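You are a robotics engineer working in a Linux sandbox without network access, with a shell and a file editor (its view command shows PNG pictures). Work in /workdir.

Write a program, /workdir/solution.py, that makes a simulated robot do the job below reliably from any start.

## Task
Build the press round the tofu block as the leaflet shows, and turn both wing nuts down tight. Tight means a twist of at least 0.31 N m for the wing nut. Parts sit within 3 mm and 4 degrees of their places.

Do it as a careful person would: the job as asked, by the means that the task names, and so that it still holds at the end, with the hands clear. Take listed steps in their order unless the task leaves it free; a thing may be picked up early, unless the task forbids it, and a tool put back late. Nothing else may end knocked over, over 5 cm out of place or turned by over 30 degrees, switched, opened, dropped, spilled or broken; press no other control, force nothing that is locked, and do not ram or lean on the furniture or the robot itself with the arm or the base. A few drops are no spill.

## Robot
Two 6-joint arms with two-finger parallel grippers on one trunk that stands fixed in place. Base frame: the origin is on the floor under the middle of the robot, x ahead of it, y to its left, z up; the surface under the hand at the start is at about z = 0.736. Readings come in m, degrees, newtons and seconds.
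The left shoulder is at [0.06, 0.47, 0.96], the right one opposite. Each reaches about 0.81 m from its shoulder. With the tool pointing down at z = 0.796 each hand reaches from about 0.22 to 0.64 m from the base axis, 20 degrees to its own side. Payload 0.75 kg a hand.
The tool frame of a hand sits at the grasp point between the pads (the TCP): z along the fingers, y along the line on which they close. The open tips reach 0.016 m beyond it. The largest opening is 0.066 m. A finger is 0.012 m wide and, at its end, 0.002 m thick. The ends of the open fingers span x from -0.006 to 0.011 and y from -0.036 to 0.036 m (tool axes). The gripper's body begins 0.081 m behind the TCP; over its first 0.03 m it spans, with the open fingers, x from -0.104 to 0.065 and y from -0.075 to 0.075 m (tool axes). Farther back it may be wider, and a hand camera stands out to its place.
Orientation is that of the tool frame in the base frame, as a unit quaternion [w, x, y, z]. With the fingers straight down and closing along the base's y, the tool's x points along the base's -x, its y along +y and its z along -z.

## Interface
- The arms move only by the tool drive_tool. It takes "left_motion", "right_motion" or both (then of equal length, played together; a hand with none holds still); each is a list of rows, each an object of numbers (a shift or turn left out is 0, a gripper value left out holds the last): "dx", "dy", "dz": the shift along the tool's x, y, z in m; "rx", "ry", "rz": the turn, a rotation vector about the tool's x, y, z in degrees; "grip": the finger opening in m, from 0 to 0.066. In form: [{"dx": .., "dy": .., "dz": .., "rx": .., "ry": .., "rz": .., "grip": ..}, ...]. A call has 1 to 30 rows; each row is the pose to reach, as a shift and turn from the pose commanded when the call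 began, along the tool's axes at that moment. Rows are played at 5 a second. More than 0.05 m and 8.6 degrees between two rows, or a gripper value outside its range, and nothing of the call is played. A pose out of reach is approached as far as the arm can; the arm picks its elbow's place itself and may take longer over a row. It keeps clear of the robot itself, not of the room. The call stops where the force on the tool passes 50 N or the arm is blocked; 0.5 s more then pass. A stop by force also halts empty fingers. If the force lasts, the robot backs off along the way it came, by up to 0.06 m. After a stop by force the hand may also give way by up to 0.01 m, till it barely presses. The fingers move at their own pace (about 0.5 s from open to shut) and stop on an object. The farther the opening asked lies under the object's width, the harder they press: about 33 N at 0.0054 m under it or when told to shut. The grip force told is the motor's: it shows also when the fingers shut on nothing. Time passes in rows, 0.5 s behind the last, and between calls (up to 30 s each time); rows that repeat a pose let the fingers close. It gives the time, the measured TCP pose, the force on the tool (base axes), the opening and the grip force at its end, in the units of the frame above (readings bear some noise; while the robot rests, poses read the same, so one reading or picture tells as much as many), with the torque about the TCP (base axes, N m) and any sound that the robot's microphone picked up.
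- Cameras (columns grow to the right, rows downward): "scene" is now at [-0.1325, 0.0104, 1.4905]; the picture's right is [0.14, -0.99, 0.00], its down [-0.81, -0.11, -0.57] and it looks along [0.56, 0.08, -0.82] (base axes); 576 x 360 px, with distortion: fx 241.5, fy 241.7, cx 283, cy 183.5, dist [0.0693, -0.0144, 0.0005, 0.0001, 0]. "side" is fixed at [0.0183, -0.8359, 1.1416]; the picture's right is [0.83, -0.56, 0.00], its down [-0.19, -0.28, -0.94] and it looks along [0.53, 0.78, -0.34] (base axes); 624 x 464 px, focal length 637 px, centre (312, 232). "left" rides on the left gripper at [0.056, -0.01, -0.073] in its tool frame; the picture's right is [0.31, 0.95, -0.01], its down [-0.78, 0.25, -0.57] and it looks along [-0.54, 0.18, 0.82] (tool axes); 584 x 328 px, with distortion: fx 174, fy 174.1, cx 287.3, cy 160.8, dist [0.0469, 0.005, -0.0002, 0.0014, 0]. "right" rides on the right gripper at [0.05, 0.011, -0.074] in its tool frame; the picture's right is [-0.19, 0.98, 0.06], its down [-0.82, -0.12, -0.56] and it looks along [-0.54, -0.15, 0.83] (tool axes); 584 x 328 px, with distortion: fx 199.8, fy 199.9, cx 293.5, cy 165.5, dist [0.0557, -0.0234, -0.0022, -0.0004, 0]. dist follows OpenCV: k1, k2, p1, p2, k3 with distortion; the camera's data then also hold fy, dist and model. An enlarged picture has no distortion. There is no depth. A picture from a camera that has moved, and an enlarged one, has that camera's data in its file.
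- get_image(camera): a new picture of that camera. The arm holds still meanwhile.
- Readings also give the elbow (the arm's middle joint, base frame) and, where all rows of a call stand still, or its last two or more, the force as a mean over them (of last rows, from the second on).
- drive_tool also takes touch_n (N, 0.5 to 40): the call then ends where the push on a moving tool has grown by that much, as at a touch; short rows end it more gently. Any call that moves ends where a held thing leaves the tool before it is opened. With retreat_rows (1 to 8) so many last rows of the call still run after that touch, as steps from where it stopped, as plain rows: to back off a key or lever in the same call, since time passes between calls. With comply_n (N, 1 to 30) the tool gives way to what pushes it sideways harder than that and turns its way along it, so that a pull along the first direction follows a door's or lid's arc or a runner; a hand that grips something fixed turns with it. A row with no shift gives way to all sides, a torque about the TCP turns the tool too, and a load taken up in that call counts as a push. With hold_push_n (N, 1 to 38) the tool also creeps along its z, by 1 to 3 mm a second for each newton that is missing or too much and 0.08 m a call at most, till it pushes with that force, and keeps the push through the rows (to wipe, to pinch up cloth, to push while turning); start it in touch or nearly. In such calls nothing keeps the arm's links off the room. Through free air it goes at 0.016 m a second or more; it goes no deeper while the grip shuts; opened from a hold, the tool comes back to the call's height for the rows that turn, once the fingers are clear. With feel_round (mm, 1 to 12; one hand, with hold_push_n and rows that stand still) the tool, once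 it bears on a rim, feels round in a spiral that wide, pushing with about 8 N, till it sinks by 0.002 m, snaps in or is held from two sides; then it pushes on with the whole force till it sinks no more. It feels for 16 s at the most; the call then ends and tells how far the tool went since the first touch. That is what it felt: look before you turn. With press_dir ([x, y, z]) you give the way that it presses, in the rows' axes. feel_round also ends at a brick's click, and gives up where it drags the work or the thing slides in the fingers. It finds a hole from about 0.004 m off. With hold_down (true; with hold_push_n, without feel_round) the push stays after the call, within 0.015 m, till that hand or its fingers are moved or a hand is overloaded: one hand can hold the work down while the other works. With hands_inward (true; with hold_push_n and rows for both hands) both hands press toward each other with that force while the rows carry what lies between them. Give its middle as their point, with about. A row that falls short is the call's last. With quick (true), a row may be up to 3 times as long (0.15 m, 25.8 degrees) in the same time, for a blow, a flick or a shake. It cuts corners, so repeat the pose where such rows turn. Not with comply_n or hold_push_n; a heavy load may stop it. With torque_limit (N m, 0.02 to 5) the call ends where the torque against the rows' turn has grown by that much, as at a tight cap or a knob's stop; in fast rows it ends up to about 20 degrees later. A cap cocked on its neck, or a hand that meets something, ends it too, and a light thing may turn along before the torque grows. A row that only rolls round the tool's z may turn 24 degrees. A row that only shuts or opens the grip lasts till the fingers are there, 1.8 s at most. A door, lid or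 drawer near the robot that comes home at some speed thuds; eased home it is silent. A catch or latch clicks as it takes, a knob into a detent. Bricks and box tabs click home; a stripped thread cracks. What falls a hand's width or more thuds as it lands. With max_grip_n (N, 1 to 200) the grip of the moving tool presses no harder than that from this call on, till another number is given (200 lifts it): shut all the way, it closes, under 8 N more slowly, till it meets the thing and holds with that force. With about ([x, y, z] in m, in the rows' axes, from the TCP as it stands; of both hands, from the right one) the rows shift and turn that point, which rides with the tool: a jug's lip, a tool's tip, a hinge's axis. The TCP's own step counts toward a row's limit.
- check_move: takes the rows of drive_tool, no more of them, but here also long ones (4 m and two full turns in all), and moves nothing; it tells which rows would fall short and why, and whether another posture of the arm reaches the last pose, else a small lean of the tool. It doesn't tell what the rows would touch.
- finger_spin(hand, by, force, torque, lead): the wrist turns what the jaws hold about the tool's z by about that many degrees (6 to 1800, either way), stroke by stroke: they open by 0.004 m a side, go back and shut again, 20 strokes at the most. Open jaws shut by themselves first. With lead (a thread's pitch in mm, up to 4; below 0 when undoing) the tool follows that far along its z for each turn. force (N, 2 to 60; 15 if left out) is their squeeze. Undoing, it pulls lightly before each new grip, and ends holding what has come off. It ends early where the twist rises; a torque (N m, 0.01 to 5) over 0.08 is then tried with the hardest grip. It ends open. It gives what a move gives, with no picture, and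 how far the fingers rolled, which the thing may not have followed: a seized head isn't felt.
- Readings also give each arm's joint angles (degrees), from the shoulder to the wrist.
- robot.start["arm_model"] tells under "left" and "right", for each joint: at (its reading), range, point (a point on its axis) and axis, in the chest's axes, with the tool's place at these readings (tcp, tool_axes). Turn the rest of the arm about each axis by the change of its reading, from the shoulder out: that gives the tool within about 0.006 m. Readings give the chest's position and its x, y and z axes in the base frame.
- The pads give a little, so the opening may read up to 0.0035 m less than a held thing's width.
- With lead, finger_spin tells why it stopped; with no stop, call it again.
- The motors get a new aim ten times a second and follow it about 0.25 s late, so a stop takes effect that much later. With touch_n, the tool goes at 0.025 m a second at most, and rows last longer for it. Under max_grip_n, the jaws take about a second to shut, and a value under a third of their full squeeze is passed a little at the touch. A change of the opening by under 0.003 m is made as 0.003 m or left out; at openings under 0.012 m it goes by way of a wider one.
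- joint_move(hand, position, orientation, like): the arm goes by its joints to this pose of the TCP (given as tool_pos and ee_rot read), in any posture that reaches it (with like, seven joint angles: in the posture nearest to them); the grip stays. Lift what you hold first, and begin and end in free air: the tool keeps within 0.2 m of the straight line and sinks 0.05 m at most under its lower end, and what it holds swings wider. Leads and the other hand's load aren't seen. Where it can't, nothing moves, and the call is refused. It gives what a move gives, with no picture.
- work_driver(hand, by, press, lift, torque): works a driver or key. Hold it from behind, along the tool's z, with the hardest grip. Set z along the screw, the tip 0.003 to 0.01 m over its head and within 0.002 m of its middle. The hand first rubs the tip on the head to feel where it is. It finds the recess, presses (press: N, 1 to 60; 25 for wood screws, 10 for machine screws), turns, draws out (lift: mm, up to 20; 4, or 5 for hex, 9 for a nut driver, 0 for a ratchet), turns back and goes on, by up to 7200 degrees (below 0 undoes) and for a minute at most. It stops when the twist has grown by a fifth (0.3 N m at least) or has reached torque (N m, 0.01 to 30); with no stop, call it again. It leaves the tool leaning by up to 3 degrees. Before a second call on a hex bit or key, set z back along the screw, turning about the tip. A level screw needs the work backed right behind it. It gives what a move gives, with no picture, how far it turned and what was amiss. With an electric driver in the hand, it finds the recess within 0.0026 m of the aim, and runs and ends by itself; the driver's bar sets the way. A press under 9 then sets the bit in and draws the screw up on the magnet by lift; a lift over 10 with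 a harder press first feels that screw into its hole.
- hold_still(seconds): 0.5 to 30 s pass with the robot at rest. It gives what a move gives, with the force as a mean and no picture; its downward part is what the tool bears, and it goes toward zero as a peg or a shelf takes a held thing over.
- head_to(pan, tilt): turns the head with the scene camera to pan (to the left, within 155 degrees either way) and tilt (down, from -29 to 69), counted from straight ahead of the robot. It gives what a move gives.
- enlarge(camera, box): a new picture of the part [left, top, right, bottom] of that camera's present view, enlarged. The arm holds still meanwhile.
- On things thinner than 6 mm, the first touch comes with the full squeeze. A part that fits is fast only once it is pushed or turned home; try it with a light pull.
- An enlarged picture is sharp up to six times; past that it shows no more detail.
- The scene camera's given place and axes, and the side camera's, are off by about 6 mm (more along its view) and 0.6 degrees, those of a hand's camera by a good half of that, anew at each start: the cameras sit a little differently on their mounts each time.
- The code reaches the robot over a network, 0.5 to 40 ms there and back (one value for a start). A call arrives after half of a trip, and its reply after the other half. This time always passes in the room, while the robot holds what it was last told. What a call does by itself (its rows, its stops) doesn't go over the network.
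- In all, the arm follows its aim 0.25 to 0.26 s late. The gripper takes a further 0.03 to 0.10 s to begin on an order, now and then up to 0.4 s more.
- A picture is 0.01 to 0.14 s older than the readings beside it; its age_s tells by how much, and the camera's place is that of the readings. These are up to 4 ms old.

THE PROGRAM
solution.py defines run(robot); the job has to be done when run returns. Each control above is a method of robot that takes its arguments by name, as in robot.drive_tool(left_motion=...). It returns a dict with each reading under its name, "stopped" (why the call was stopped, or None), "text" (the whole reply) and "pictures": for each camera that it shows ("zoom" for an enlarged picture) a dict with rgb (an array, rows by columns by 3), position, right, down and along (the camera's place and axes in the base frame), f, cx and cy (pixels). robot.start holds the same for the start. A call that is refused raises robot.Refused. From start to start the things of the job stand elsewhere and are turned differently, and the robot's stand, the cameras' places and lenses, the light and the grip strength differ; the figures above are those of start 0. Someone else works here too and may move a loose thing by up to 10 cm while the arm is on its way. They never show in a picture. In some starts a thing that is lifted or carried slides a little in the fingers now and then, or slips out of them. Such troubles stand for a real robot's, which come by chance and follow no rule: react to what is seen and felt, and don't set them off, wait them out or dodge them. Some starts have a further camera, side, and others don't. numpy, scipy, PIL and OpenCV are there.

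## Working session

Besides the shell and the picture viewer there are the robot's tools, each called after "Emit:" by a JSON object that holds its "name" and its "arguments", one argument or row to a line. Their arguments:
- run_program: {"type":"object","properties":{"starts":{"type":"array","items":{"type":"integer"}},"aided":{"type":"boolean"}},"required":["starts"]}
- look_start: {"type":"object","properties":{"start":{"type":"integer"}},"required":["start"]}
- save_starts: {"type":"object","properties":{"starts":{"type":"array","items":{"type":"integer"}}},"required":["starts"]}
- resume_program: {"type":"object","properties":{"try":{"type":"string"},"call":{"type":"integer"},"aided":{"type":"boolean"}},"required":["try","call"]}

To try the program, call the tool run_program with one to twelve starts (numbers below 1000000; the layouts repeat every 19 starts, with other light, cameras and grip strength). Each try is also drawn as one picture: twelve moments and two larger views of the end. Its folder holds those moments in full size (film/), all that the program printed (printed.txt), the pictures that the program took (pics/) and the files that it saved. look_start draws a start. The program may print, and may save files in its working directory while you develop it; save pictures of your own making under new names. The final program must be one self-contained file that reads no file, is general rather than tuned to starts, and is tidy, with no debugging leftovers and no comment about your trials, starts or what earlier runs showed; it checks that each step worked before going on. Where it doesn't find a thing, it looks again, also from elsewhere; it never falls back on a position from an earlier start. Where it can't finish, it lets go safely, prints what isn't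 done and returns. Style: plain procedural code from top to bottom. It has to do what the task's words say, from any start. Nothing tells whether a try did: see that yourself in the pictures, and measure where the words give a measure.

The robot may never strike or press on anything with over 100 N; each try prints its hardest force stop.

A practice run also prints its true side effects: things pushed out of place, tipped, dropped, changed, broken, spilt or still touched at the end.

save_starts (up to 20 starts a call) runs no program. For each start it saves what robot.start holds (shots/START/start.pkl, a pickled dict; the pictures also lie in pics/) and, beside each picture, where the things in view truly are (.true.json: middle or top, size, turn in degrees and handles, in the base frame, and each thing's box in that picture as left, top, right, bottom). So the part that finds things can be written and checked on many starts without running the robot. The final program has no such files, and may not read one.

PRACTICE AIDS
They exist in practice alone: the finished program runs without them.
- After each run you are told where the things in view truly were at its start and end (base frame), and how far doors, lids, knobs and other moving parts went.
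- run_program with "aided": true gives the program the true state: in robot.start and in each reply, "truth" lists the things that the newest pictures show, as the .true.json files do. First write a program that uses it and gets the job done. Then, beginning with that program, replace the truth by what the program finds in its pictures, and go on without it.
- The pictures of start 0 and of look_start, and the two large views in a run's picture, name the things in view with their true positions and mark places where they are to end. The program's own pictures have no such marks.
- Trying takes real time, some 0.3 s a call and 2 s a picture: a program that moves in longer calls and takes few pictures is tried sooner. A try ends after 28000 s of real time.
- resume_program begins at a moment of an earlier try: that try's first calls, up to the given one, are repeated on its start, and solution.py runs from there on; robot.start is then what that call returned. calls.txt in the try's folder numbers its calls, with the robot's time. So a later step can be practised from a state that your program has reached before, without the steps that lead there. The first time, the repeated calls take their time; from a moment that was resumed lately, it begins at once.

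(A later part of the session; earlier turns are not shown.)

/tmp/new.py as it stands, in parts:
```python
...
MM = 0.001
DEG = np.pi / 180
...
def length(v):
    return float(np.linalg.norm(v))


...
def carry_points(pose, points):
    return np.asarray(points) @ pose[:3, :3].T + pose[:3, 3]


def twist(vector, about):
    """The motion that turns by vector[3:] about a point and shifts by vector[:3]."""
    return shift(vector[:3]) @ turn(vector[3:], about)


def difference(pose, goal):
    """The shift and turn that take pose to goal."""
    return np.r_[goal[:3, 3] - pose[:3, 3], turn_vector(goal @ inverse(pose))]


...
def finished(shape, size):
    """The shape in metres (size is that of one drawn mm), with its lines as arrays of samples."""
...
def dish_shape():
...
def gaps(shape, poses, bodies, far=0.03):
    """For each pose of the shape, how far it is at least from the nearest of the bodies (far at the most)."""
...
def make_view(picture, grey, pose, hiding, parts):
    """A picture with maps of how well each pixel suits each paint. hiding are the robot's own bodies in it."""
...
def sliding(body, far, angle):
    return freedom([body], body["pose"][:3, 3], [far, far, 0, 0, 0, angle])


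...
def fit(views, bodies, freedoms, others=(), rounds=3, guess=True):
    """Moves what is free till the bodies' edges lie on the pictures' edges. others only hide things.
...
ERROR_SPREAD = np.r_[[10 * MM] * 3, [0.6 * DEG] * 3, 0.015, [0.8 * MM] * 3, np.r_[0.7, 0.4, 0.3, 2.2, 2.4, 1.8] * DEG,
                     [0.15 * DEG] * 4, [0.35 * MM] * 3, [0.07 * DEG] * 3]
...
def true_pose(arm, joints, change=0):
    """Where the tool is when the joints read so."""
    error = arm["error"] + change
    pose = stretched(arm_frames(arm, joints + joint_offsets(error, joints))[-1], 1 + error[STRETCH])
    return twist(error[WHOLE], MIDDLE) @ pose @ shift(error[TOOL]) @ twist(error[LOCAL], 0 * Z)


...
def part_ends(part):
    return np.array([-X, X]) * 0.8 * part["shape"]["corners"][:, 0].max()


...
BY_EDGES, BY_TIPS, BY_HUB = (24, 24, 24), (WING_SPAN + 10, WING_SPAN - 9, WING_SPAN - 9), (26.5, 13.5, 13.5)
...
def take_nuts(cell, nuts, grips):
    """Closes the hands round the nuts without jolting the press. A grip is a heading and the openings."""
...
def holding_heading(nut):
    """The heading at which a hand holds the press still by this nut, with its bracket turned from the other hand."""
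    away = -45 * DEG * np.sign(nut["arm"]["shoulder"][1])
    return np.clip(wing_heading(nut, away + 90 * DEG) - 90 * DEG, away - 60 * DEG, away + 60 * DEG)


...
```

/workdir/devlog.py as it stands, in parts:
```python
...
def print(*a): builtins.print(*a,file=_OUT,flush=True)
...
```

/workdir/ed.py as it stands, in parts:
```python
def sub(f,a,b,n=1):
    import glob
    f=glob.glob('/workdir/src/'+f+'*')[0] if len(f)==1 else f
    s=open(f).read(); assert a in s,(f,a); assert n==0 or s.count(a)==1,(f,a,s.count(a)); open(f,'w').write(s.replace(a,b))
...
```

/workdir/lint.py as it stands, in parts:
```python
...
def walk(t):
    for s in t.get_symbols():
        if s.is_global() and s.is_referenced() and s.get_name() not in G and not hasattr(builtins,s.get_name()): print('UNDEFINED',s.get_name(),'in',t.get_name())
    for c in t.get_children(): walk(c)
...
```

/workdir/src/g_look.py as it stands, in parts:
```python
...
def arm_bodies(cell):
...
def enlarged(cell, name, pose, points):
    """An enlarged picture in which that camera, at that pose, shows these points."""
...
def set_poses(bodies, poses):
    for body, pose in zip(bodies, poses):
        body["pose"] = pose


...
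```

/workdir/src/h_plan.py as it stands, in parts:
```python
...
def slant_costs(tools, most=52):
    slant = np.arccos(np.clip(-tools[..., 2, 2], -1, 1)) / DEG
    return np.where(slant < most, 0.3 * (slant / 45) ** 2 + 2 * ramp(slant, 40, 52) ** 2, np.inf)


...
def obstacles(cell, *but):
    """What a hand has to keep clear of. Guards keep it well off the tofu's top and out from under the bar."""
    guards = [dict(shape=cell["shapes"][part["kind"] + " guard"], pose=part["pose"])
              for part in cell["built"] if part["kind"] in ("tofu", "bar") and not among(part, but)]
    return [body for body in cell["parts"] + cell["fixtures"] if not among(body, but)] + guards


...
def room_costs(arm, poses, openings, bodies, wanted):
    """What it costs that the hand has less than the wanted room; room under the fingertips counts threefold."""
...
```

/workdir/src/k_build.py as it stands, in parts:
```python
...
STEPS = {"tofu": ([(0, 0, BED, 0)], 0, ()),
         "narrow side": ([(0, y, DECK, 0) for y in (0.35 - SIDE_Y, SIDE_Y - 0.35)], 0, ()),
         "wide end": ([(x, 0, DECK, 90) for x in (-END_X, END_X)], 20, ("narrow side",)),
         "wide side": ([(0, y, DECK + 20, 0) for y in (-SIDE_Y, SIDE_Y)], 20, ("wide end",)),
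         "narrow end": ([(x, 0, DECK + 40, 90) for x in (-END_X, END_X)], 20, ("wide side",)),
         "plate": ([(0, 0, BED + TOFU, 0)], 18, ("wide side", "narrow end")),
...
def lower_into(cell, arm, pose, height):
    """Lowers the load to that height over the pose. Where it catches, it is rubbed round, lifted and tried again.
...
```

```bash
cd /workdir && ls && cat final.py && wc -l src/*.py
```

```text
ba.py
build.py
cr.py
d1.py
dev.py
devlog.py
ed.py
f.py
final.py
fz.py
hs.py
ins.py
jd.py
jl.py
jr.py
lint.py
lr.py
m.py
mont.py
mt.py
n.py
nh.py
nl.sh
nq.py
o.sh
p.py
pc.py
pd.py
pe.py
pics
pl.py
runs
s.py
shots
sim.py
sk.py
solution.py
src
start0
t1.py
t10.py
t11.py
t12.py
t13.py
t14.py
t15.py
t16.py
t17.py
t2.py
t3.py
t4.py
t5.py
t6.py
t7.py
t8.py
t9.py
th.py
tr.py
tt.py
tz.py
which.py
x1.py
x2.py
x3.py
x4.py
x5.py
x6.py
zs.py
# final.py out : the finished program, without the lines for development
import glob,re,sys
text='\n\n\n'.join(open(f).read().strip('\n') for f in sorted(glob.glob('/workdir/src/*.py')))+'\n'
text=''.join(l for l in text.splitlines(True) if not re.match(r" *print\('",l) and not l.rstrip().endswith('# DEV'))
compile(text,'s','exec'); open(sys.argv[1],'w').write(text)
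   104 src/a_geometry.py
   238 src/b_shapes.py
   305 src/c_vision.py
   138 src/d_search.py
    99 src/e_kinematics.py
   213 src/f_motion.py
   435 src/g_look.py
   363 src/h_plan.py
   183 src/i_steps.py
    62 src/j_base.py
   282 src/k_build.py
   262 src/l_nuts.py
   119 src/n_run.py
  2803 total
```

```bash
cd /workdir && python final.py solution.py && python lint.py solution.py; wc solution.py; grep -n "print(" solution.py | head -30; grep -n -i "truth\|open(\|pickle\|DEV\|save" solution.py | head; awk 'length>120' solution.py | wc -l; grep "TRUE yaw" runs/044_start217/out.txt | head -40
```

```text
  2767  17556 137387 solution.py
2735:            print(f"Trouble in letting go: {trouble}.")
2742:    print(f"Not done: {', '.join(faults)}." if faults else "The press is built and both nuts are tight.")
2761:            print(f"Trouble: {trouble}.")
13
   TRUE yaw -105.0
   TRUE yaw -92.0
   TRUE yaw -92.0 t 2.2
   TRUE yaw -92.0 t 1.0 ns 1.0
   TRUE yaw -92.0 t 1.0 ns 1.0 ns 0.7
   TRUE yaw -92.0 t 1.0 ns 1.3 ns 1.0 we 1.2
   TRUE yaw -91.0 t 1.0 ns 1.5 ns 0.8 we 1.1 we 0.8
   TRUE yaw -91.0 t 1.0 ns 0.7 ns 1.4 we 0.2 we 1.0 ws 1.1
   TRUE yaw -91.0 t 1.0 ns 0.7 ns 1.4 we 1.3 we 1.0 ws 0.6 ws 1.7
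   TRUE yaw -91.0 t 1.0 ns 0.5 ns 0.5 we 0.8 we 0.2 ws 1.1 ws 1.0 ne 0.2
   TRUE yaw -91.0 t 1.0 ns 0.5 ns 0.7 we 1.0 we 0.2 ws 0.4 ws 0.6 ne 0.2 ne 1.0
   TRUE yaw -91.0 t 1.0 ns 0.5 ns 0.7 we 1.0 we 0.2 ws 0.4 ws 0.6 ne 0.2 ne 1.0 p 0.1
   TRUE yaw -91.0 t 1.0 ns 1.4 ns 1.5 we 1.3 we 1.1 ws 1.4 ws 1.1 ne 1.1 ne 1.3 p 0.1 b 1.0
   TRUE yaw -92.0 t 1.0 ns 0.9 ns 1.8 we 1.0 we 1.7 ws 0.8 ws 1.6 ne 1.7 ne 1.0 p 0.1 b 1.0 c 1.1
   TRUE yaw -91.0 t 1.4 ns 0.8 ns 1.5 we 1.0 we 1.2 ws 0.4 ws 1.1 ne 1.2 ne 1.0 p 1.0 b 1.0 c 0.9 c 1.2
   TRUE yaw -91.0 t 1.4 ns 0.5 ns 0.7 we 1.0 we 1.2 ws 0.4 ws 1.1 ne 1.2 ne 1.0 p 0.1 b 1.0 c 0.9 c 1.2 n !(-0.1 -0.2 5.9 -0)
   TRUE yaw -91.0 t 1.0 ns 1.6 ns 2.1 we 2.0 we 1.6 ws 1.4 ws 1.9 ne 1.6 ne 2.1 p 1.4 b 1.0 c 0.9 c 0.8 n !(-0.9 0.2 5.9 0) n !(-0.1 -0.2 5.9 -0)
   TRUE yaw -91.0 t 1.0 ns 1.6 ns 2.1 we 2.0 we 1.6 ws 1.4 ws 1.9 ne 1.6 ne 2.1 p 1.4 b 1.0 c 0.9 c 0.8 n !(-0.9 0.2 5.9 0) n !(-0.1 -0.2 5.9 -0)
   TRUE yaw -103.0 t 1.0 ns 1.2 ns 1.4 we 1.1 we 0.4 ws 1.1 ws 1.2 ne 1.1 ne 1.9 p 1.0 b 1.4 c 1.9 c 0.9 n 0.9 n 1.0
   TRUE yaw -103.0 t 1.0 ns 1.2 ns 1.4 we 1.1 we 0.4 ws 1.1 ws 1.2 ne 1.1 ne 1.9 p 1.0 b 1.4 c 1.9 c 0.9 n 0.9 n 1.0
```

```bash
cd /workdir && for f in src/*.py; do awk -v f=$f 'length>120 && $0 !~ /^ *print\(\047/ && $0 !~ /# DEV$/ {print f":"NR": "$0}' $f; done; echo; grep -n "#" solution.py | head -80
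```

```text
src/e_kinematics.py:80:     return np.array([difference(pose, true_pose(arm, joints, 1e-5 * way)) for way in np.eye(len(ERROR_SPREAD))]).T / 1e-5
src/g_look.py:40:     return make_view(enlarged(cell, "scene", pose, points), cell["scene"]["grey"], pose, arm_bodies(cell), cell["parts"])
src/g_look.py:110:     """Finds the dish near that pose, and its size, by its edges and its blue area, unless it shows better where it was."""
src/g_look.py:115:     dishes = [dict(kind="dish", shape=finished(dish_shape(), size), pose=pose) for size in np.arange(0.91, 1.14, 0.02) * MM]
src/g_look.py:207:         [head] + [free for own in sightings for _, free in own] + [sliding(part, 2 * MM, 2 * DEG) for part in parts[1:]],
src/g_look.py:275:         if target["seen"] > 12 and target["match"] > best["match"] + (0.05 if factor == 1 else 0.03 + 5 / target["seen"]):
src/h_plan.py:185:     costs = [slant_costs(pose @ tools, slant) + room_costs(arm, pose @ tools, widths + 0.01, [], 7 * MM) for pose in poses]
src/h_plan.py:207:         motions = motions[(far < 0.68) & (gaps(part["shape"], spots, obstacles(cell, *group) + list(keep_clear)) > 0.02)]
src/i_steps.py:154:         set_poses(plan["group"], twist(difference(spot, part["pose"]) * [1, 1, 0, 0, 0, 1], spot[:3, 3]) @ spot @ offsets)
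src/k_build.py:114:     if seen and carry_points(part["pose"], part_ends(part))[:, 2].max() < seat[2, 3] + 3 * MM and length(offset[:3]) < 0.015:
src/k_build.py:156:     if not lower_into(cell, arm, seat, 2 * MM if kind in ("plate", "bar", "collar") else 1.2 * MM * len(STEPS[kind][2])):
src/l_nuts.py:61:     """Sets the nut on the tip of its rod and turns it as far as the wrist goes. Tells whether it resists a light pull."""
src/l_nuts.py:202:     take_nuts(cell, nuts, [(headings[0], BY_TIPS), (headings[1], BY_TIPS) if both else (holding_heading(nuts[1]), BY_HUB)])

24:# ---------------------------------------------------------------- geometry
105:# ---------------------------------------------------------------- shapes
106:# A shape is drawn in mm, with x along its length and its origin under its middle. It has lines (edges that can be
107:# seen) and solids (convex pieces that hide things and can be bumped into). A body is a shape with a pose.
342:# ---------------------------------------------------------------- pictures
440:# ---------------------------------------------------------------- fitting shapes to edges
647:# ---------------------------------------------------------------- searching for parts
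786:# ---------------------------------------------------------------- the arms' kinematics
787:# Joints, in radians and with the same sense on both sides: waist, shoulder, elbow, forearm roll, wrist, hand roll.
823:# ---------------------------------------------------------------- where a hand truly is
824:# An arm's error is a shift and turn of the whole arm, a stretch of the room, a shift of the tool, the joints' offsets,
825:# a wobble of two wrist joints, and a remainder that holds only near the present pose. A Kalman filter follows it.
885:# ---------------------------------------------------------------- moving the arms
886:# A joint comes to rest short of its command, by an amount that depends on the way it went. The command leads by that.
1095:# ---------------------------------------------------------------- looking
1523:# ---------------------------------------------------------------- choosing grips and ways
1525:# Ways to pinch a part, in mm: turns of the closing line, width, places along and across that line, heights of the
1526:# fingertips, top of the faces.
1538:# Ways to pinch a part that has fallen over, from any side: closing line, width, and x, y and z of the middle.
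1551:# By how many degrees a part may lean when it is let go, and still come to stand.
1886:# ---------------------------------------------------------------- taking a part and setting it down
2066:# ---------------------------------------------------------------- bringing the base within reach
2127:# ---------------------------------------------------------------- building the press
2129:# In the leaflet's order: a part's places on the base (x, y, z in mm, and its turn), how far above them it starts to
2130:# engage, and the boards that it has to line up with.
2401:# ---------------------------------------------------------------- the wing nuts
2402:# Under a slanting bar the tofu and the plate creep aside, so both nuts start turned alike and get the same turns.
2403:# While they run free, the fingers' edges push the wings round, which hardly stirs the press. Near their seats they are
2404:# turned together by the wing tips, a grip that slips before it does harm. In the end the edges slowly push them tight.
2411:# The openings in mm to which the fingers close on a nut: quickly, gently, firmly.
2652:# ---------------------------------------------------------------- the whole job
```

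```bash
cd /workdir && sed -n 1,40p solution.py && sed -n 2650,2767p solution.py
```

```text
"""Builds the tofu press round the tofu block and tightens both wing nuts.

The parts are found by fitting their shapes to the edges in the pictures. The same fit tells where a hand truly is
and how a part sits in its fingers, so every part is aimed by sight and checked once it has been let go.
"""
import itertools

import cv2
import numpy as np
from scipy.ndimage import gaussian_filter1d
from scipy.spatial import ConvexHull
from scipy.spatial.transform import Rotation

MM = 0.001
DEG = np.pi / 180
X, Y, Z = np.eye(3)
TABLE = 0.736


class Failed(Exception):
    """A step did not work."""


# ---------------------------------------------------------------- geometry

def unit(v):
    return v / (np.linalg.norm(v, axis=-1, keepdims=True) + 1e-12)


def length(v):
    return float(np.linalg.norm(v))


def wrap(angle, period=2 * np.pi):
    return (angle + period / 2) % period - period / 2


def ramp(value, low, high):
    return np.clip((value - low) / (high - low), 0, 1)



# ---------------------------------------------------------------- the whole job

def dish_offset(cell):
    """How far the dish was slid and turned, as a share of what is allowed."""
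    offsets = [offset_from(dish["pose"], dish["home"]) for dish in parts_of(cell, "dish") if "home" in dish]
    return max((max(length(offset[:2]) / 0.05, abs(offset[5]) / (30 * DEG)) for offset in offsets), default=0)


def return_dish(cell):
    cell["dish moves"] += 1
    review(cell)
    find_dish(cell, parts_of(cell, "dish")[0]["pose"])
    dish = parts_of(cell, "dish")[0]
    home = turned_like(dish["home"], dish["pose"])
    x, y, yaw = combinations(*[(-1, -0.5, 0, 0.5, 1)] * 3)
    spots = np.array([twist(offset, home[:3, 3]) @ home for offset in np.c_[x, y, 0 * x, np.outer(yaw, Z) * 12] * 0.02])
    costs = np.where(gaps(dish["shape"], spots, obstacles(cell, dish)) > 4 * MM, x ** 2 + y ** 2 + yaw ** 2, np.inf)
    plan = staging_plan(cell, [dish], spots @ inverse(dish["pose"]), costs)
    if not np.isfinite(plan["cost"]):
        raise Failed("the dish can't be put back")
    stage(cell, plan)


def steps_left(cell):
    """What is not done yet, in its order."""
    done = {"survey": cell["fixtures"], "base": cell["pulled"], **{kind: not free_places(cell, kind) for kind in STEPS},
            "dish": dish_offset(cell) < 0.72 or cell["dish moves"] > 2,
            "tightening": sum(nut["resisted"] > 1 for nut in built_nuts(cell)) == 2}
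    return [step for step in done if not done[step]]


def do_step(cell, step, failures):
    if step == "survey":
        survey(cell, (0, 12, -12)[failures % 3])
    elif step == "base":
        pull_base(cell)
    elif step == "dish":
        return_dish(cell)
    elif step == "tightening":
        tighten_nuts(cell)
    else:
        build_in(cell, step)


def free_hand(cell, arm):
    """Stands the load somewhere safe if there still is one, and opens the fingers."""
    part = arm["held"]
    lifted = part and length((part["pose"] - arm["taken_from"])[:3, 3]) > 4 * MM
    if lifted and not among(part, cell["built"]) and part["kind"] != "dish":
        set_grip(cell, arm, 0, grip_force(cell, part))
        if arm["opening"] < 2 * MM:
            arm["held"] = None
        else:
            move_straight(cell, arm, shift(Z * 0.02) @ hand_pose(arm), 5 * MM)
            see_load(cell, arm, 3)
            put_away(cell, arm, part["pose"])
    if any(length(centre_of(nut) - hand_pose(arm)[:3, 3]) < 0.025 for nut in built_nuts(cell)):
        set_grip(cell, arm, OPEN)
        rise(cell, arm)
    elif arm["held"] or arm["grip"] == 0:
        let_go(cell, arm)


def recover(cell):
    """Frees the hands and looks at everything anew. The part that was last handled is searched for afresh."""
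    for arm in cell["arms"]:
        free_hand(cell, arm)
    for part, pose in cell.pop("last grips", ()):
        cell["failed grips"].append((part["kind"], pose))
        if part["kind"] != "dish" and not among(part, cell["built"]):
            forget_part(cell, part)
    review(cell)
    inspect(cell)


def withdraw(cell, arm):
    """Frees the hand and takes it away from the work."""
    for _ in range(3):
        try:
            free_hand(cell, arm)
            park(cell, *(other for other in cell["arms"] if other is not arm))
            return
        except (Failed, cell["robot"].Refused) as trouble:
            print(f"Trouble in letting go: {trouble}.")


def report(cell):
    faults = steps_left(cell) + [f"the {part['kind']} is {astray(cell, part, 0) / MM:.0f} mm off its place"
                                 for part in cell["built"] if astray(cell, part, 0) > 3 * MM]
    faults += ["the dish is not back in its place"] * int(dish_offset(cell) > 1)
    print(f"Not done: {', '.join(faults)}." if faults else "The press is built and both nuts are tight.")


def new_cell(robot):
    """All that is known about the robot and the things on the table."""
    return {"robot": robot, "arms": [new_arm(robot.start, side) for side in SIDES], "parts": [], "built": [],
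            "fixtures": [], "failed grips": [], "pulled": False, "rebuilt": False, "dish moves": 0}


def run(robot):
    """Does step after step. Where one fails, it frees the hands, looks at everything anew and goes on from there."""
    cell, failures = new_cell(robot), 0
    for _ in range(70):
        try:
            if failures and "survey" not in steps_left(cell):
                recover(cell)
            do_step(cell, steps_left(cell)[0], failures)
            failures = 0
        except (Failed, robot.Refused) as trouble:
            print(f"Trouble: {trouble}.")
            failures += 1
        if failures > 5 or not steps_left(cell):
            break
    for arm in cell["arms"]:
        withdraw(cell, arm)
    report(cell)
```

```bash
cd /workdir && export PYTHONPATH=$PYTHONPATH:/workdir && cat ed.py && sed -n 75,81p src/e_kinematics.py && sed -n 36,41p src/g_look.py && sed -n 108,122p src/g_look.py && sed -n 203,209p src/g_look.py && sed -n 272,278p src/g_look.py && sed -n 183,186p src/h_plan.py && sed -n 204,208p src/h_plan.py && sed -n 151,155p src/i_steps.py && sed -n 111,116p src/k_build.py && sed -n 154,158p src/k_build.py && sed -n 199,203p src/l_nuts.py
```

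```text
def sub(f,a,b,n=1):
    import glob
    f=glob.glob('/workdir/src/'+f+'*')[0] if len(f)==1 else f
    s=open(f).read(); assert a in s,(f,a); assert n==0 or s.count(a)==1,(f,a,s.count(a)); open(f,'w').write(s.replace(a,b))
def func(f,name,new):
    import glob,re
    f=glob.glob('/workdir/src/'+f+'*')[0] if len(f)==1 else f
    s=open(f).read(); m=re.search(r'^def %s\(.*?\n(?=\n\n|\n?\Z)'%name,s,re.S|re.M); assert m,(f,name)
    open(f,'w').write(s[:m.start()]+new.strip('\n')+'\n'+s[m.end():] if new else s[:m.start()]+s[m.end()+2:])
    return joints - joint_offsets(error, joints - error[OFFSETS])


def error_effects(arm, joints):
    pose = true_pose(arm, joints)
    return np.array([difference(pose, true_pose(arm, joints, 1e-5 * way)) for way in np.eye(len(ERROR_SPREAD))]).T / 1e-5



def scene_view(cell, points):
    pose = cell["scene"]["pose"]
    return make_view(enlarged(cell, "scene", pose, points), cell["scene"]["grey"], pose, arm_bodies(cell), cell["parts"])


def find_dish(cell, near):
    """Finds the dish near that pose, and its size, by its edges and its blue area, unless it shows better where it was."""
    known = parts_of(cell, "dish")
    cell["parts"] = [part for part in cell["parts"] if not among(part, known)]
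    pose = level_pose(np.r_[near[:2, 3], TABLE], yaw_of(near))
    view = scene_view(cell, pose[:3, 3] + Z * 0.02 + ring_ways(8) * 0.11)
    dishes = [dict(kind="dish", shape=finished(dish_shape(), size), pose=pose) for size in np.arange(0.91, 1.14, 0.02) * MM]
    for dish in dishes:
        fit([view], [dish], [sliding(dish, 8 * MM, 5 * DEG)], cell["parts"])
    print('  dish', [round(d['match'], 2) for d in known + dishes])
    blue = (view["paints"][..., BLUE] - 0.65) * ~covered_by(view, cell["parts"])
    best = max(known + dishes, key=lambda dish: dish["match"] * max(blue[covered_by(view, [dish])].sum(), 1))
    best.update({"home": dish["home"] for dish in known if "home" in dish})
    cell["parts"].append(best)
        sightings.append([(view, freedom([view] + view["hiding"], view["hiding"][0]["pose"][:3, 3],
                                         [2 * MM] * 3 + [0.5 * DEG] * 3)) for view in good])
    head = freedom(scene_views + [cell["scene"]], cell["base"]["pose"][:3, 3], [2 * MM] * 3 + [0.6 * DEG] * 3)
    fit(scene_views + [view for own in sightings for view, _ in own], parts,
        [head] + [free for own in sightings for _, free in own] + [sliding(part, 2 * MM, 2 * DEG) for part in parts[1:]],
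        rounds=4, guess=False)
    for arm, own in zip(cell["arms"], sightings):
                         for group, share in ((press, factor), (frame_parts(cell), 0.5)) if group]
        freedoms.append(freedom(members, middle if about is None else about, factor * np.array(spread), axes))
        hand = fit_hand(arm, own, [scene], near, freedoms, [part for part in cell["parts"] if not among(part, near)])
        if target["seen"] > 12 and target["match"] > best["match"] + (0.05 if factor == 1 else 0.03 + 5 / target["seen"]):
            best = dict(match=target["match"], hand=hand, poses=[
                part["pose"] if part["match"] > 0.6 or among(part, press) else pose
                for part, pose in zip(cell["parts"], before)])
    pitch, roll, cost = np.r_[rests, np.multiply(rests, [-1, -1, 1])].T
    poses = lying_poses(part["shape"], np.c_[np.zeros((len(cost), 4)), pitch, roll] * DEG)
    costs = [slant_costs(pose @ tools, slant) + room_costs(arm, pose @ tools, widths + 0.01, [], 7 * MM) for pose in poses]
    return poses, cost[:, None] + costs
    for part in group:
        spots = motions @ part["pose"]
        far = (spots[:, 0, :3] @ part["shape"]["corners"].T).max(1) + spots[:, 0, 3]
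        motions = motions[(far < 0.68) & (gaps(part["shape"], spots, obstacles(cell, *group) + list(keep_clear)) > 0.02)]
    return motions
        offsets = [inverse(part["pose"]) @ other["pose"] for other in plan["group"]]
        follow(cell, [(arm, joints_for(arm, shift(Z * MM) @ plan["tools"]))], 6 * MM, False)
        let_go(cell, arm)
        set_poses(plan["group"], twist(difference(spot, part["pose"]) * [1, 1, 0, 0, 0, 1], spot[:3, 3]) @ spot @ offsets)
    else:
    seat = turned_like(place_pose(cell, part["place"]), part["pose"])
    offset = difference(seat, part["pose"])
    print('   PLACED', part["kind"], offset / U6)
    if seen and carry_points(part["pose"], part_ends(part))[:, 2].max() < seat[2, 3] + 3 * MM and length(offset[:3]) < 0.015:
        part["pose"] = twist(offset * [1, 1, 0, 0, 0, 1], seat[:3, 3]) @ seat
        return
        seat = place_pose(cell, aim["place"]) @ aim["turn"]
        centre(cell, arm, seat @ inverse(arm["hold"]), load_ends(arm), 1.2 * MM, 0.5)
    if not lower_into(cell, arm, seat, 2 * MM if kind in ("plate", "bar", "collar") else 1.2 * MM * len(STEPS[kind][2])):
        return False
    settle(cell, arm, aim["place"])
    headings = [wing_heading(nut, -12 * DEG) for nut in nuts]
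    both = level and np.ptp(headings) < 30 * DEG and not nuts[1]["seated"]
    print('  STROKE t%.0f' % cell['robot'].last['time'], *['%.2f%s' % (nut_height(cell, n) / MM, '*' * bool(both or n is nuts[0])) for n in built_nuts(cell)], 'tips', *['%.0f' % (n['turned'] / DEG) for n in built_nuts(cell)])
    take_nuts(cell, nuts, [(headings[0], BY_TIPS), (headings[1], BY_TIPS) if both else (holding_heading(nuts[1]), BY_HUB)])
    if any(abs(nut["arm"]["opening"] - WING_SPAN * cell["size"]) > 5 * MM for nut in nuts[:1 + both]):
```

```bash
cd /workdir && export PYTHONPATH=$PYTHONPATH:/workdir && rm -rf /tmp/src_044 && cp -r src /tmp/src_044 && cat > /tmp/e.py <<'EOF'
from ed import *
sub('e','''    return np.array([difference(pose, true_pose(arm, joints, 1e-5 * way)) for way in np.eye(len(ERROR_SPREAD))]).T / 1e-5
''','''    steps = 1e-5 * np.eye(len(ERROR_SPREAD))
    return np.array([difference(pose, true_pose(arm, joints, step)) for step in steps]).T / 1e-5
''')
sub('g','''    return make_view(enlarged(cell, "scene", pose, points), cell["scene"]["grey"], pose, arm_bodies(cell), cell["parts"])
''','''    picture = enlarged(cell, "scene", pose, points)
    return make_view(picture, cell["scene"]["grey"], pose, arm_bodies(cell), cell["parts"])
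''')
sub('g','''"""Finds the dish near that pose, and its size, by its edges and its blue area, unless it shows better where it was."""''',
 '''"""Finds the dish and its size near that pose by its edges and blue area, unless it shows better where it was."""''')
sub('g','''    dishes = [dict(kind="dish", shape=finished(dish_shape(), size), pose=pose) for size in np.arange(0.91, 1.14, 0.02) * MM]
''','''    dishes = [dict(kind="dish", shape=finished(dish_shape(), size), pose=pose)
              for size in np.arange(0.91, 1.14, 0.02) * MM]
''')
sub('g','''    fit(scene_views + [view for own in sightings for view, _ in own], parts,
        [head] + [free for own in sightings for _, free in own] + [sliding(part, 2 * MM, 2 * DEG) for part in parts[1:]],
        rounds=4, guess=False)
''','''    hands = [free for own in sightings for _, free in own]
    fit(scene_views + [view for own in sightings for view, _ in own], parts,
        [head] + hands + [sliding(part, 2 * MM, 2 * DEG) for part in parts[1:]], rounds=4, guess=False)
''')
sub('g','''        if target["seen"] > 12 and target["match"] > best["match"] + (0.05 if factor == 1 else 0.03 + 5 / target["seen"]):
''','''        margin = 0.05 if factor == 1 else 0.03 + 5 / max(target["seen"], 1)
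        if target["seen"] > 12 and target["match"] > best["match"] + margin:
''')
sub('h','''    costs = [slant_costs(pose @ tools, slant) + room_costs(arm, pose @ tools, widths + 0.01, [], 7 * MM) for pose in poses]
''','''    costs = [slant_costs(pose @ tools, slant) + room_costs(arm, pose @ tools, widths + 0.01, [], 7 * MM)
             for pose in poses]
''')
sub('h','''        motions = motions[(far < 0.68) & (gaps(part["shape"], spots, obstacles(cell, *group) + list(keep_clear)) > 0.02)]
''','''        room = gaps(part["shape"], spots, obstacles(cell, *group) + list(keep_clear))
        motions = motions[(far < 0.68) & (room > 0.02)]
''')
sub('i','''        set_poses(plan["group"], twist(difference(spot, part["pose"]) * [1, 1, 0, 0, 0, 1], spot[:3, 3]) @ spot @ offsets)
''','''        slide = twist(difference(spot, part["pose"]) * [1, 1, 0, 0, 0, 1], spot[:3, 3])
        set_poses(plan["group"], slide @ spot @ offsets)
''')
sub('k','''    if seen and carry_points(part["pose"], part_ends(part))[:, 2].max() < seat[2, 3] + 3 * MM and length(offset[:3]) < 0.015:
''','''    down = carry_points(part["pose"], part_ends(part))[:, 2].max() < seat[2, 3] + 3 * MM
    if seen and down and length(offset[:3]) < 0.015:
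''')
sub('k','''    if not lower_into(cell, arm, seat, 2 * MM if kind in ("plate", "bar", "collar") else 1.2 * MM * len(STEPS[kind][2])):
''','''    drop = 2 * MM if kind in ("plate", "bar", "collar") else 1.2 * MM * len(STEPS[kind][2])
    if not lower_into(cell, arm, seat, drop):
''')
sub('l','''"""Sets the nut on the tip of its rod and turns it as far as the wrist goes. Tells whether it resists a light pull."""''',
 '''"""Sets the nut on its rod's tip and turns it as far as the wrist goes. Tells whether it resists a light pull."""''')
sub('l','''    take_nuts(cell, nuts, [(headings[0], BY_TIPS), (headings[1], BY_TIPS) if both else (holding_heading(nuts[1]), BY_HUB)])
''','''    second = (headings[1], BY_TIPS) if both else (holding_heading(nuts[1]), BY_HUB)
    take_nuts(cell, nuts, [(headings[0], BY_TIPS), second])
''')
EOF
python /tmp/e.py && python - <<'EOF'
import re,ast
# check that new local names don't shadow anything used in the same function
import glob
names={'error_effects':['steps'],'scene_view':['picture']}
src='\n'.join(open(f).read() for f in sorted(glob.glob('/workdir/src/*.py')))
old='\n'.join(open(f).read() for f in sorted(glob.glob('/tmp/src_044/*.py')))
def fn(s): return {n.name:{x.id for x in ast.walk(n) if isinstance(x,ast.Name)}|{a.arg for a in n.args.args} for n in ast.parse(s).body if isinstance(n,ast.FunctionDef)}
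def tx(s): return {n.name:ast.dump(n) for n in ast.parse(s).body if isinstance(n,ast.FunctionDef)}
a,b=fn(old),fn(src); ta,tb=tx(old),tx(src)
for k in b:
    if ta[k]!=tb[k]: print(k,b[k]-a[k])
EOF
```

```text
error_effects {'step', 'steps'}
scene_view {'picture'}
find_dish set()
calibrate {'hands'}
look {'margin'}
free_motions {'room'}
stage {'slide'}
check_seat {'down'}
seat_part {'drop'}
start_nut set()
turn_down {'second'}
```

```bash
cd /workdir && python final.py solution.py && python lint.py solution.py; awk 'length>120' solution.py | wc -l; md5sum solution.py; cp solution.py /tmp/final_a.py
```

```text
0
3a008534e2a51d3d514b8fc2ed8b8dd7  solution.py
```

Emit:
{"name": "run_program", "arguments": {
  "starts": [9,10,11,12,13,14,15,16,17,18]
}}

```text
start 9: the simulator could not run this start; take another

start 10: the simulator could not run this start; take another

start 11: the simulator could not run this start; take another

start 12: the simulator could not run this start; take another

start 13: the simulator could not run this start; take another

start 14: the simulator could not run this start; take another

start 15: the simulator could not run this start; take another

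start 16: the simulator could not run this start; take another

start 17: the simulator could not run this start; take another

start 18: the simulator could not run this start; take another
```

```bash
cd /workdir && ls -dt runs/* | head -14; df -h /workdir /tmp | head; du -sh runs; free -m; ls -la runs/045* 2>/dev/null | head -30
```

```text
runs/045_start12
runs/045_start14
runs/045_start10
runs/045_start17
runs/045_start9
runs/045_start11
runs/045_start15
runs/045_start16
runs/045_start13
runs/045_start18
runs/044_start217
runs/044_start235
runs/044_start216
runs/044_start236
Filesystem      Size  Used Avail Use% Mounted on
/dev/vda        252G   31G   51G  38% /
/dev/vda        252G   31G   51G  38% /
30G	runs
               total        used        free      shared  buff/cache   available
Mem:            3984         439        3156          13         693        3545
Swap:              0           0           0
runs/045_start10:
total 160
drwxr-xr-x   4 agent agent   4096 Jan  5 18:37 .
drwxr-xr-x 223 agent agent  12288 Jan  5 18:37 ..
drwxr-xr-x   2 agent agent   4096 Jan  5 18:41 .link
drwxr-xr-x   2 agent agent   4096 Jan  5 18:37 pics
-rw-r--r--   1 agent agent      0 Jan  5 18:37 printed.txt
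-rw-r--r--   1 agent agent 137579 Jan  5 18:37 solution.py

runs/045_start11:
total 160
drwxr-xr-x   4 agent agent   4096 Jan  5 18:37 .
drwxr-xr-x 223 agent agent  12288 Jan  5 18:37 ..
drwxr-xr-x   2 agent agent   4096 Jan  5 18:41 .link
drwxr-xr-x   2 agent agent   4096 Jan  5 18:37 pics
-rw-r--r--   1 agent agent      0 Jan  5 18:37 printed.txt
-rw-r--r--   1 agent agent 137579 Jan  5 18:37 solution.py

runs/045_start12:
total 160
drwxr-xr-x   4 agent agent   4096 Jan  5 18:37 .
drwxr-xr-x 223 agent agent  12288 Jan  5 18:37 ..
drwxr-xr-x   2 agent agent   4096 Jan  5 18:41 .link
drwxr-xr-x   2 agent agent   4096 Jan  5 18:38 pics
-rw-r--r--   1 agent agent      0 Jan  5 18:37 printed.txt
-rw-r--r--   1 agent agent 137579 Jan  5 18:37 solution.py

runs/045_start13:
total 160
drwxr-xr-x   4 agent agent   4096 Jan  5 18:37 .
```

```bash
cd /workdir && for d in runs/045*; do echo $d $(ls $d/pics | wc -l) $(ls $d/pics | tail -1) $(wc -c < $d/printed.txt); done; ls -la --time-style=full-iso runs/045_start9/pics | tail -5; ps aux | head -30; df -i /workdir
```

```text
runs/045_start10 16 009_zoom.png 0
runs/045_start11 16 009_zoom.png 0
runs/045_start12 16 009_zoom.png 0
runs/045_start13 16 009_zoom.png 0
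runs/045_start14 16 009_zoom.png 0
runs/045_start15 16 009_zoom.png 0
runs/045_start16 16 009_zoom.png 0
runs/045_start17 16 009_zoom.png 0
runs/045_start18 16 009_zoom.png 0
runs/045_start9 16 009_zoom.png 0
-rw-r--r-- 1 agent agent 269570 1970-01-01 00:00:00.000000000 +0000 007_zoom.png
-rw-r--r-- 1 agent agent    198 1970-01-01 00:00:00.000000000 +0000 008_zoom.json
-rw-r--r-- 1 agent agent 275667 1970-01-01 00:00:00.000000000 +0000 008_zoom.png
-rw-r--r-- 1 agent agent    198 1970-01-01 00:00:00.000000000 +0000 009_zoom.json
-rw-r--r-- 1 agent agent 262133 1970-01-01 00:00:00.000000000 +0000 009_zoom.png
USER       PID %CPU %MEM    VSZ   RSS TTY      STAT START   TIME COMMAND
root         1  0.7  0.4  70364 16680 ?        S<Ll Jan04  12:04 /process_api --firecracker-init --addr 0.0.0.0:2024 --max-ws-buffer-size 32768 --block-local-connections --log-vsock-port 5002 --control-vsock-port 5001 --listen-vsock-port 2024 --tcp-readiness-only --auth-required
root         2  0.0  0.0      0     0 ?        S    Jan04   0:00 [kthreadd]
root         3  0.0  0.0      0     0 ?        S    Jan04   0:00 [pool_workqueue_release]
root         4  0.0  0.0      0     0 ?        I<   Jan04   0:00 [kworker/R-rcu_gp]
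root         5  0.0  0.0      0     0 ?        I<   Jan04   0:00 [kworker/R-sync_wq]
root         6  0.0  0.0      0     0 ?        I<   Jan04   0:00 [kworker/R-kvfree_rcu_reclaim]
root         7  0.0  0.0      0     0 ?        I<   Jan04   0:00 [kworker/R-slub_flushwq]
root         8  0.0  0.0      0     0 ?        I<   Jan04   0:00 [kworker/R-netns]
root        10  0.0  0.0      0     0 ?        I<   Jan04   0:00 [kworker/0:0H-kblockd]
root        13  0.0  0.0      0     0 ?        I<   Jan04   0:00 [kworker/R-mm_percpu_wq]
root        14  0.0  0.0      0     0 ?        S    Jan04   0:00 [ksoftirqd/0]
root        15  0.0  0.0      0     0 ?        I    Jan04   0:21 [rcu_preempt]
root        16  0.0  0.0      0     0 ?        S    Jan04   0:00 [rcu_exp_par_gp_kthread_worker/0]
root        17  0.0  0.0      0     0 ?        S    Jan04   0:00 [rcu_exp_gp_kthread_worker]
root        18  0.0  0.0      0     0 ?        S    Jan04   0:00 [migration/0]
root        19  0.0  0.0      0     0 ?        I<   Jan04   0:00 [kworker/R-vmap_drain]
root        20  0.0  0.0      0     0 ?        I<   Jan04   0:00 [kworker/R-vmap_drain_helpers]
root        21  0.0  0.0      0     0 ?        S    Jan04   0:00 [cpuhp/0]
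root        22  0.0  0.0      0     0 ?        S    Jan04   0:00 [cpuhp/1]
root        23  0.0  0.0      0     0 ?        S    Jan04   0:00 [migration/1]
root        24  0.0  0.0      0     0 ?        S    Jan04   0:00 [ksoftirqd/1]
root        26  0.0  0.0      0     0 ?        I<   Jan04   0:00 [kworker/1:0H-kblockd]
root        27  0.0  0.0      0     0 ?        S    Jan04   0:00 [kdevtmpfs]
root        28  0.0  0.0      0     0 ?        I<   Jan04   0:00 [kworker/R-inet_frag_wq]
root        29  0.0  0.0      0     0 ?        I    Jan04   0:00 [rcu_tasks_kthread]
root        30  0.0  0.0      0     0 ?        I    Jan04   0:00 [rcu_tasks_rude_kthread]
root        31  0.0  0.0      0     0 ?        I<   Jan04   0:00 [kworker/R-cgroup_pidlist_destroy]
root        32  0.0  0.0      0     0 ?        S    Jan04   0:00 [kauditd]
root        33  0.0  0.0      0     0 ?        S<   Jan04   0:00 [pr/ttyS0]
Filesystem       Inodes  IUsed    IFree IUse% Mounted on
/dev/vda       16777216 236208 16541008    2% /
```

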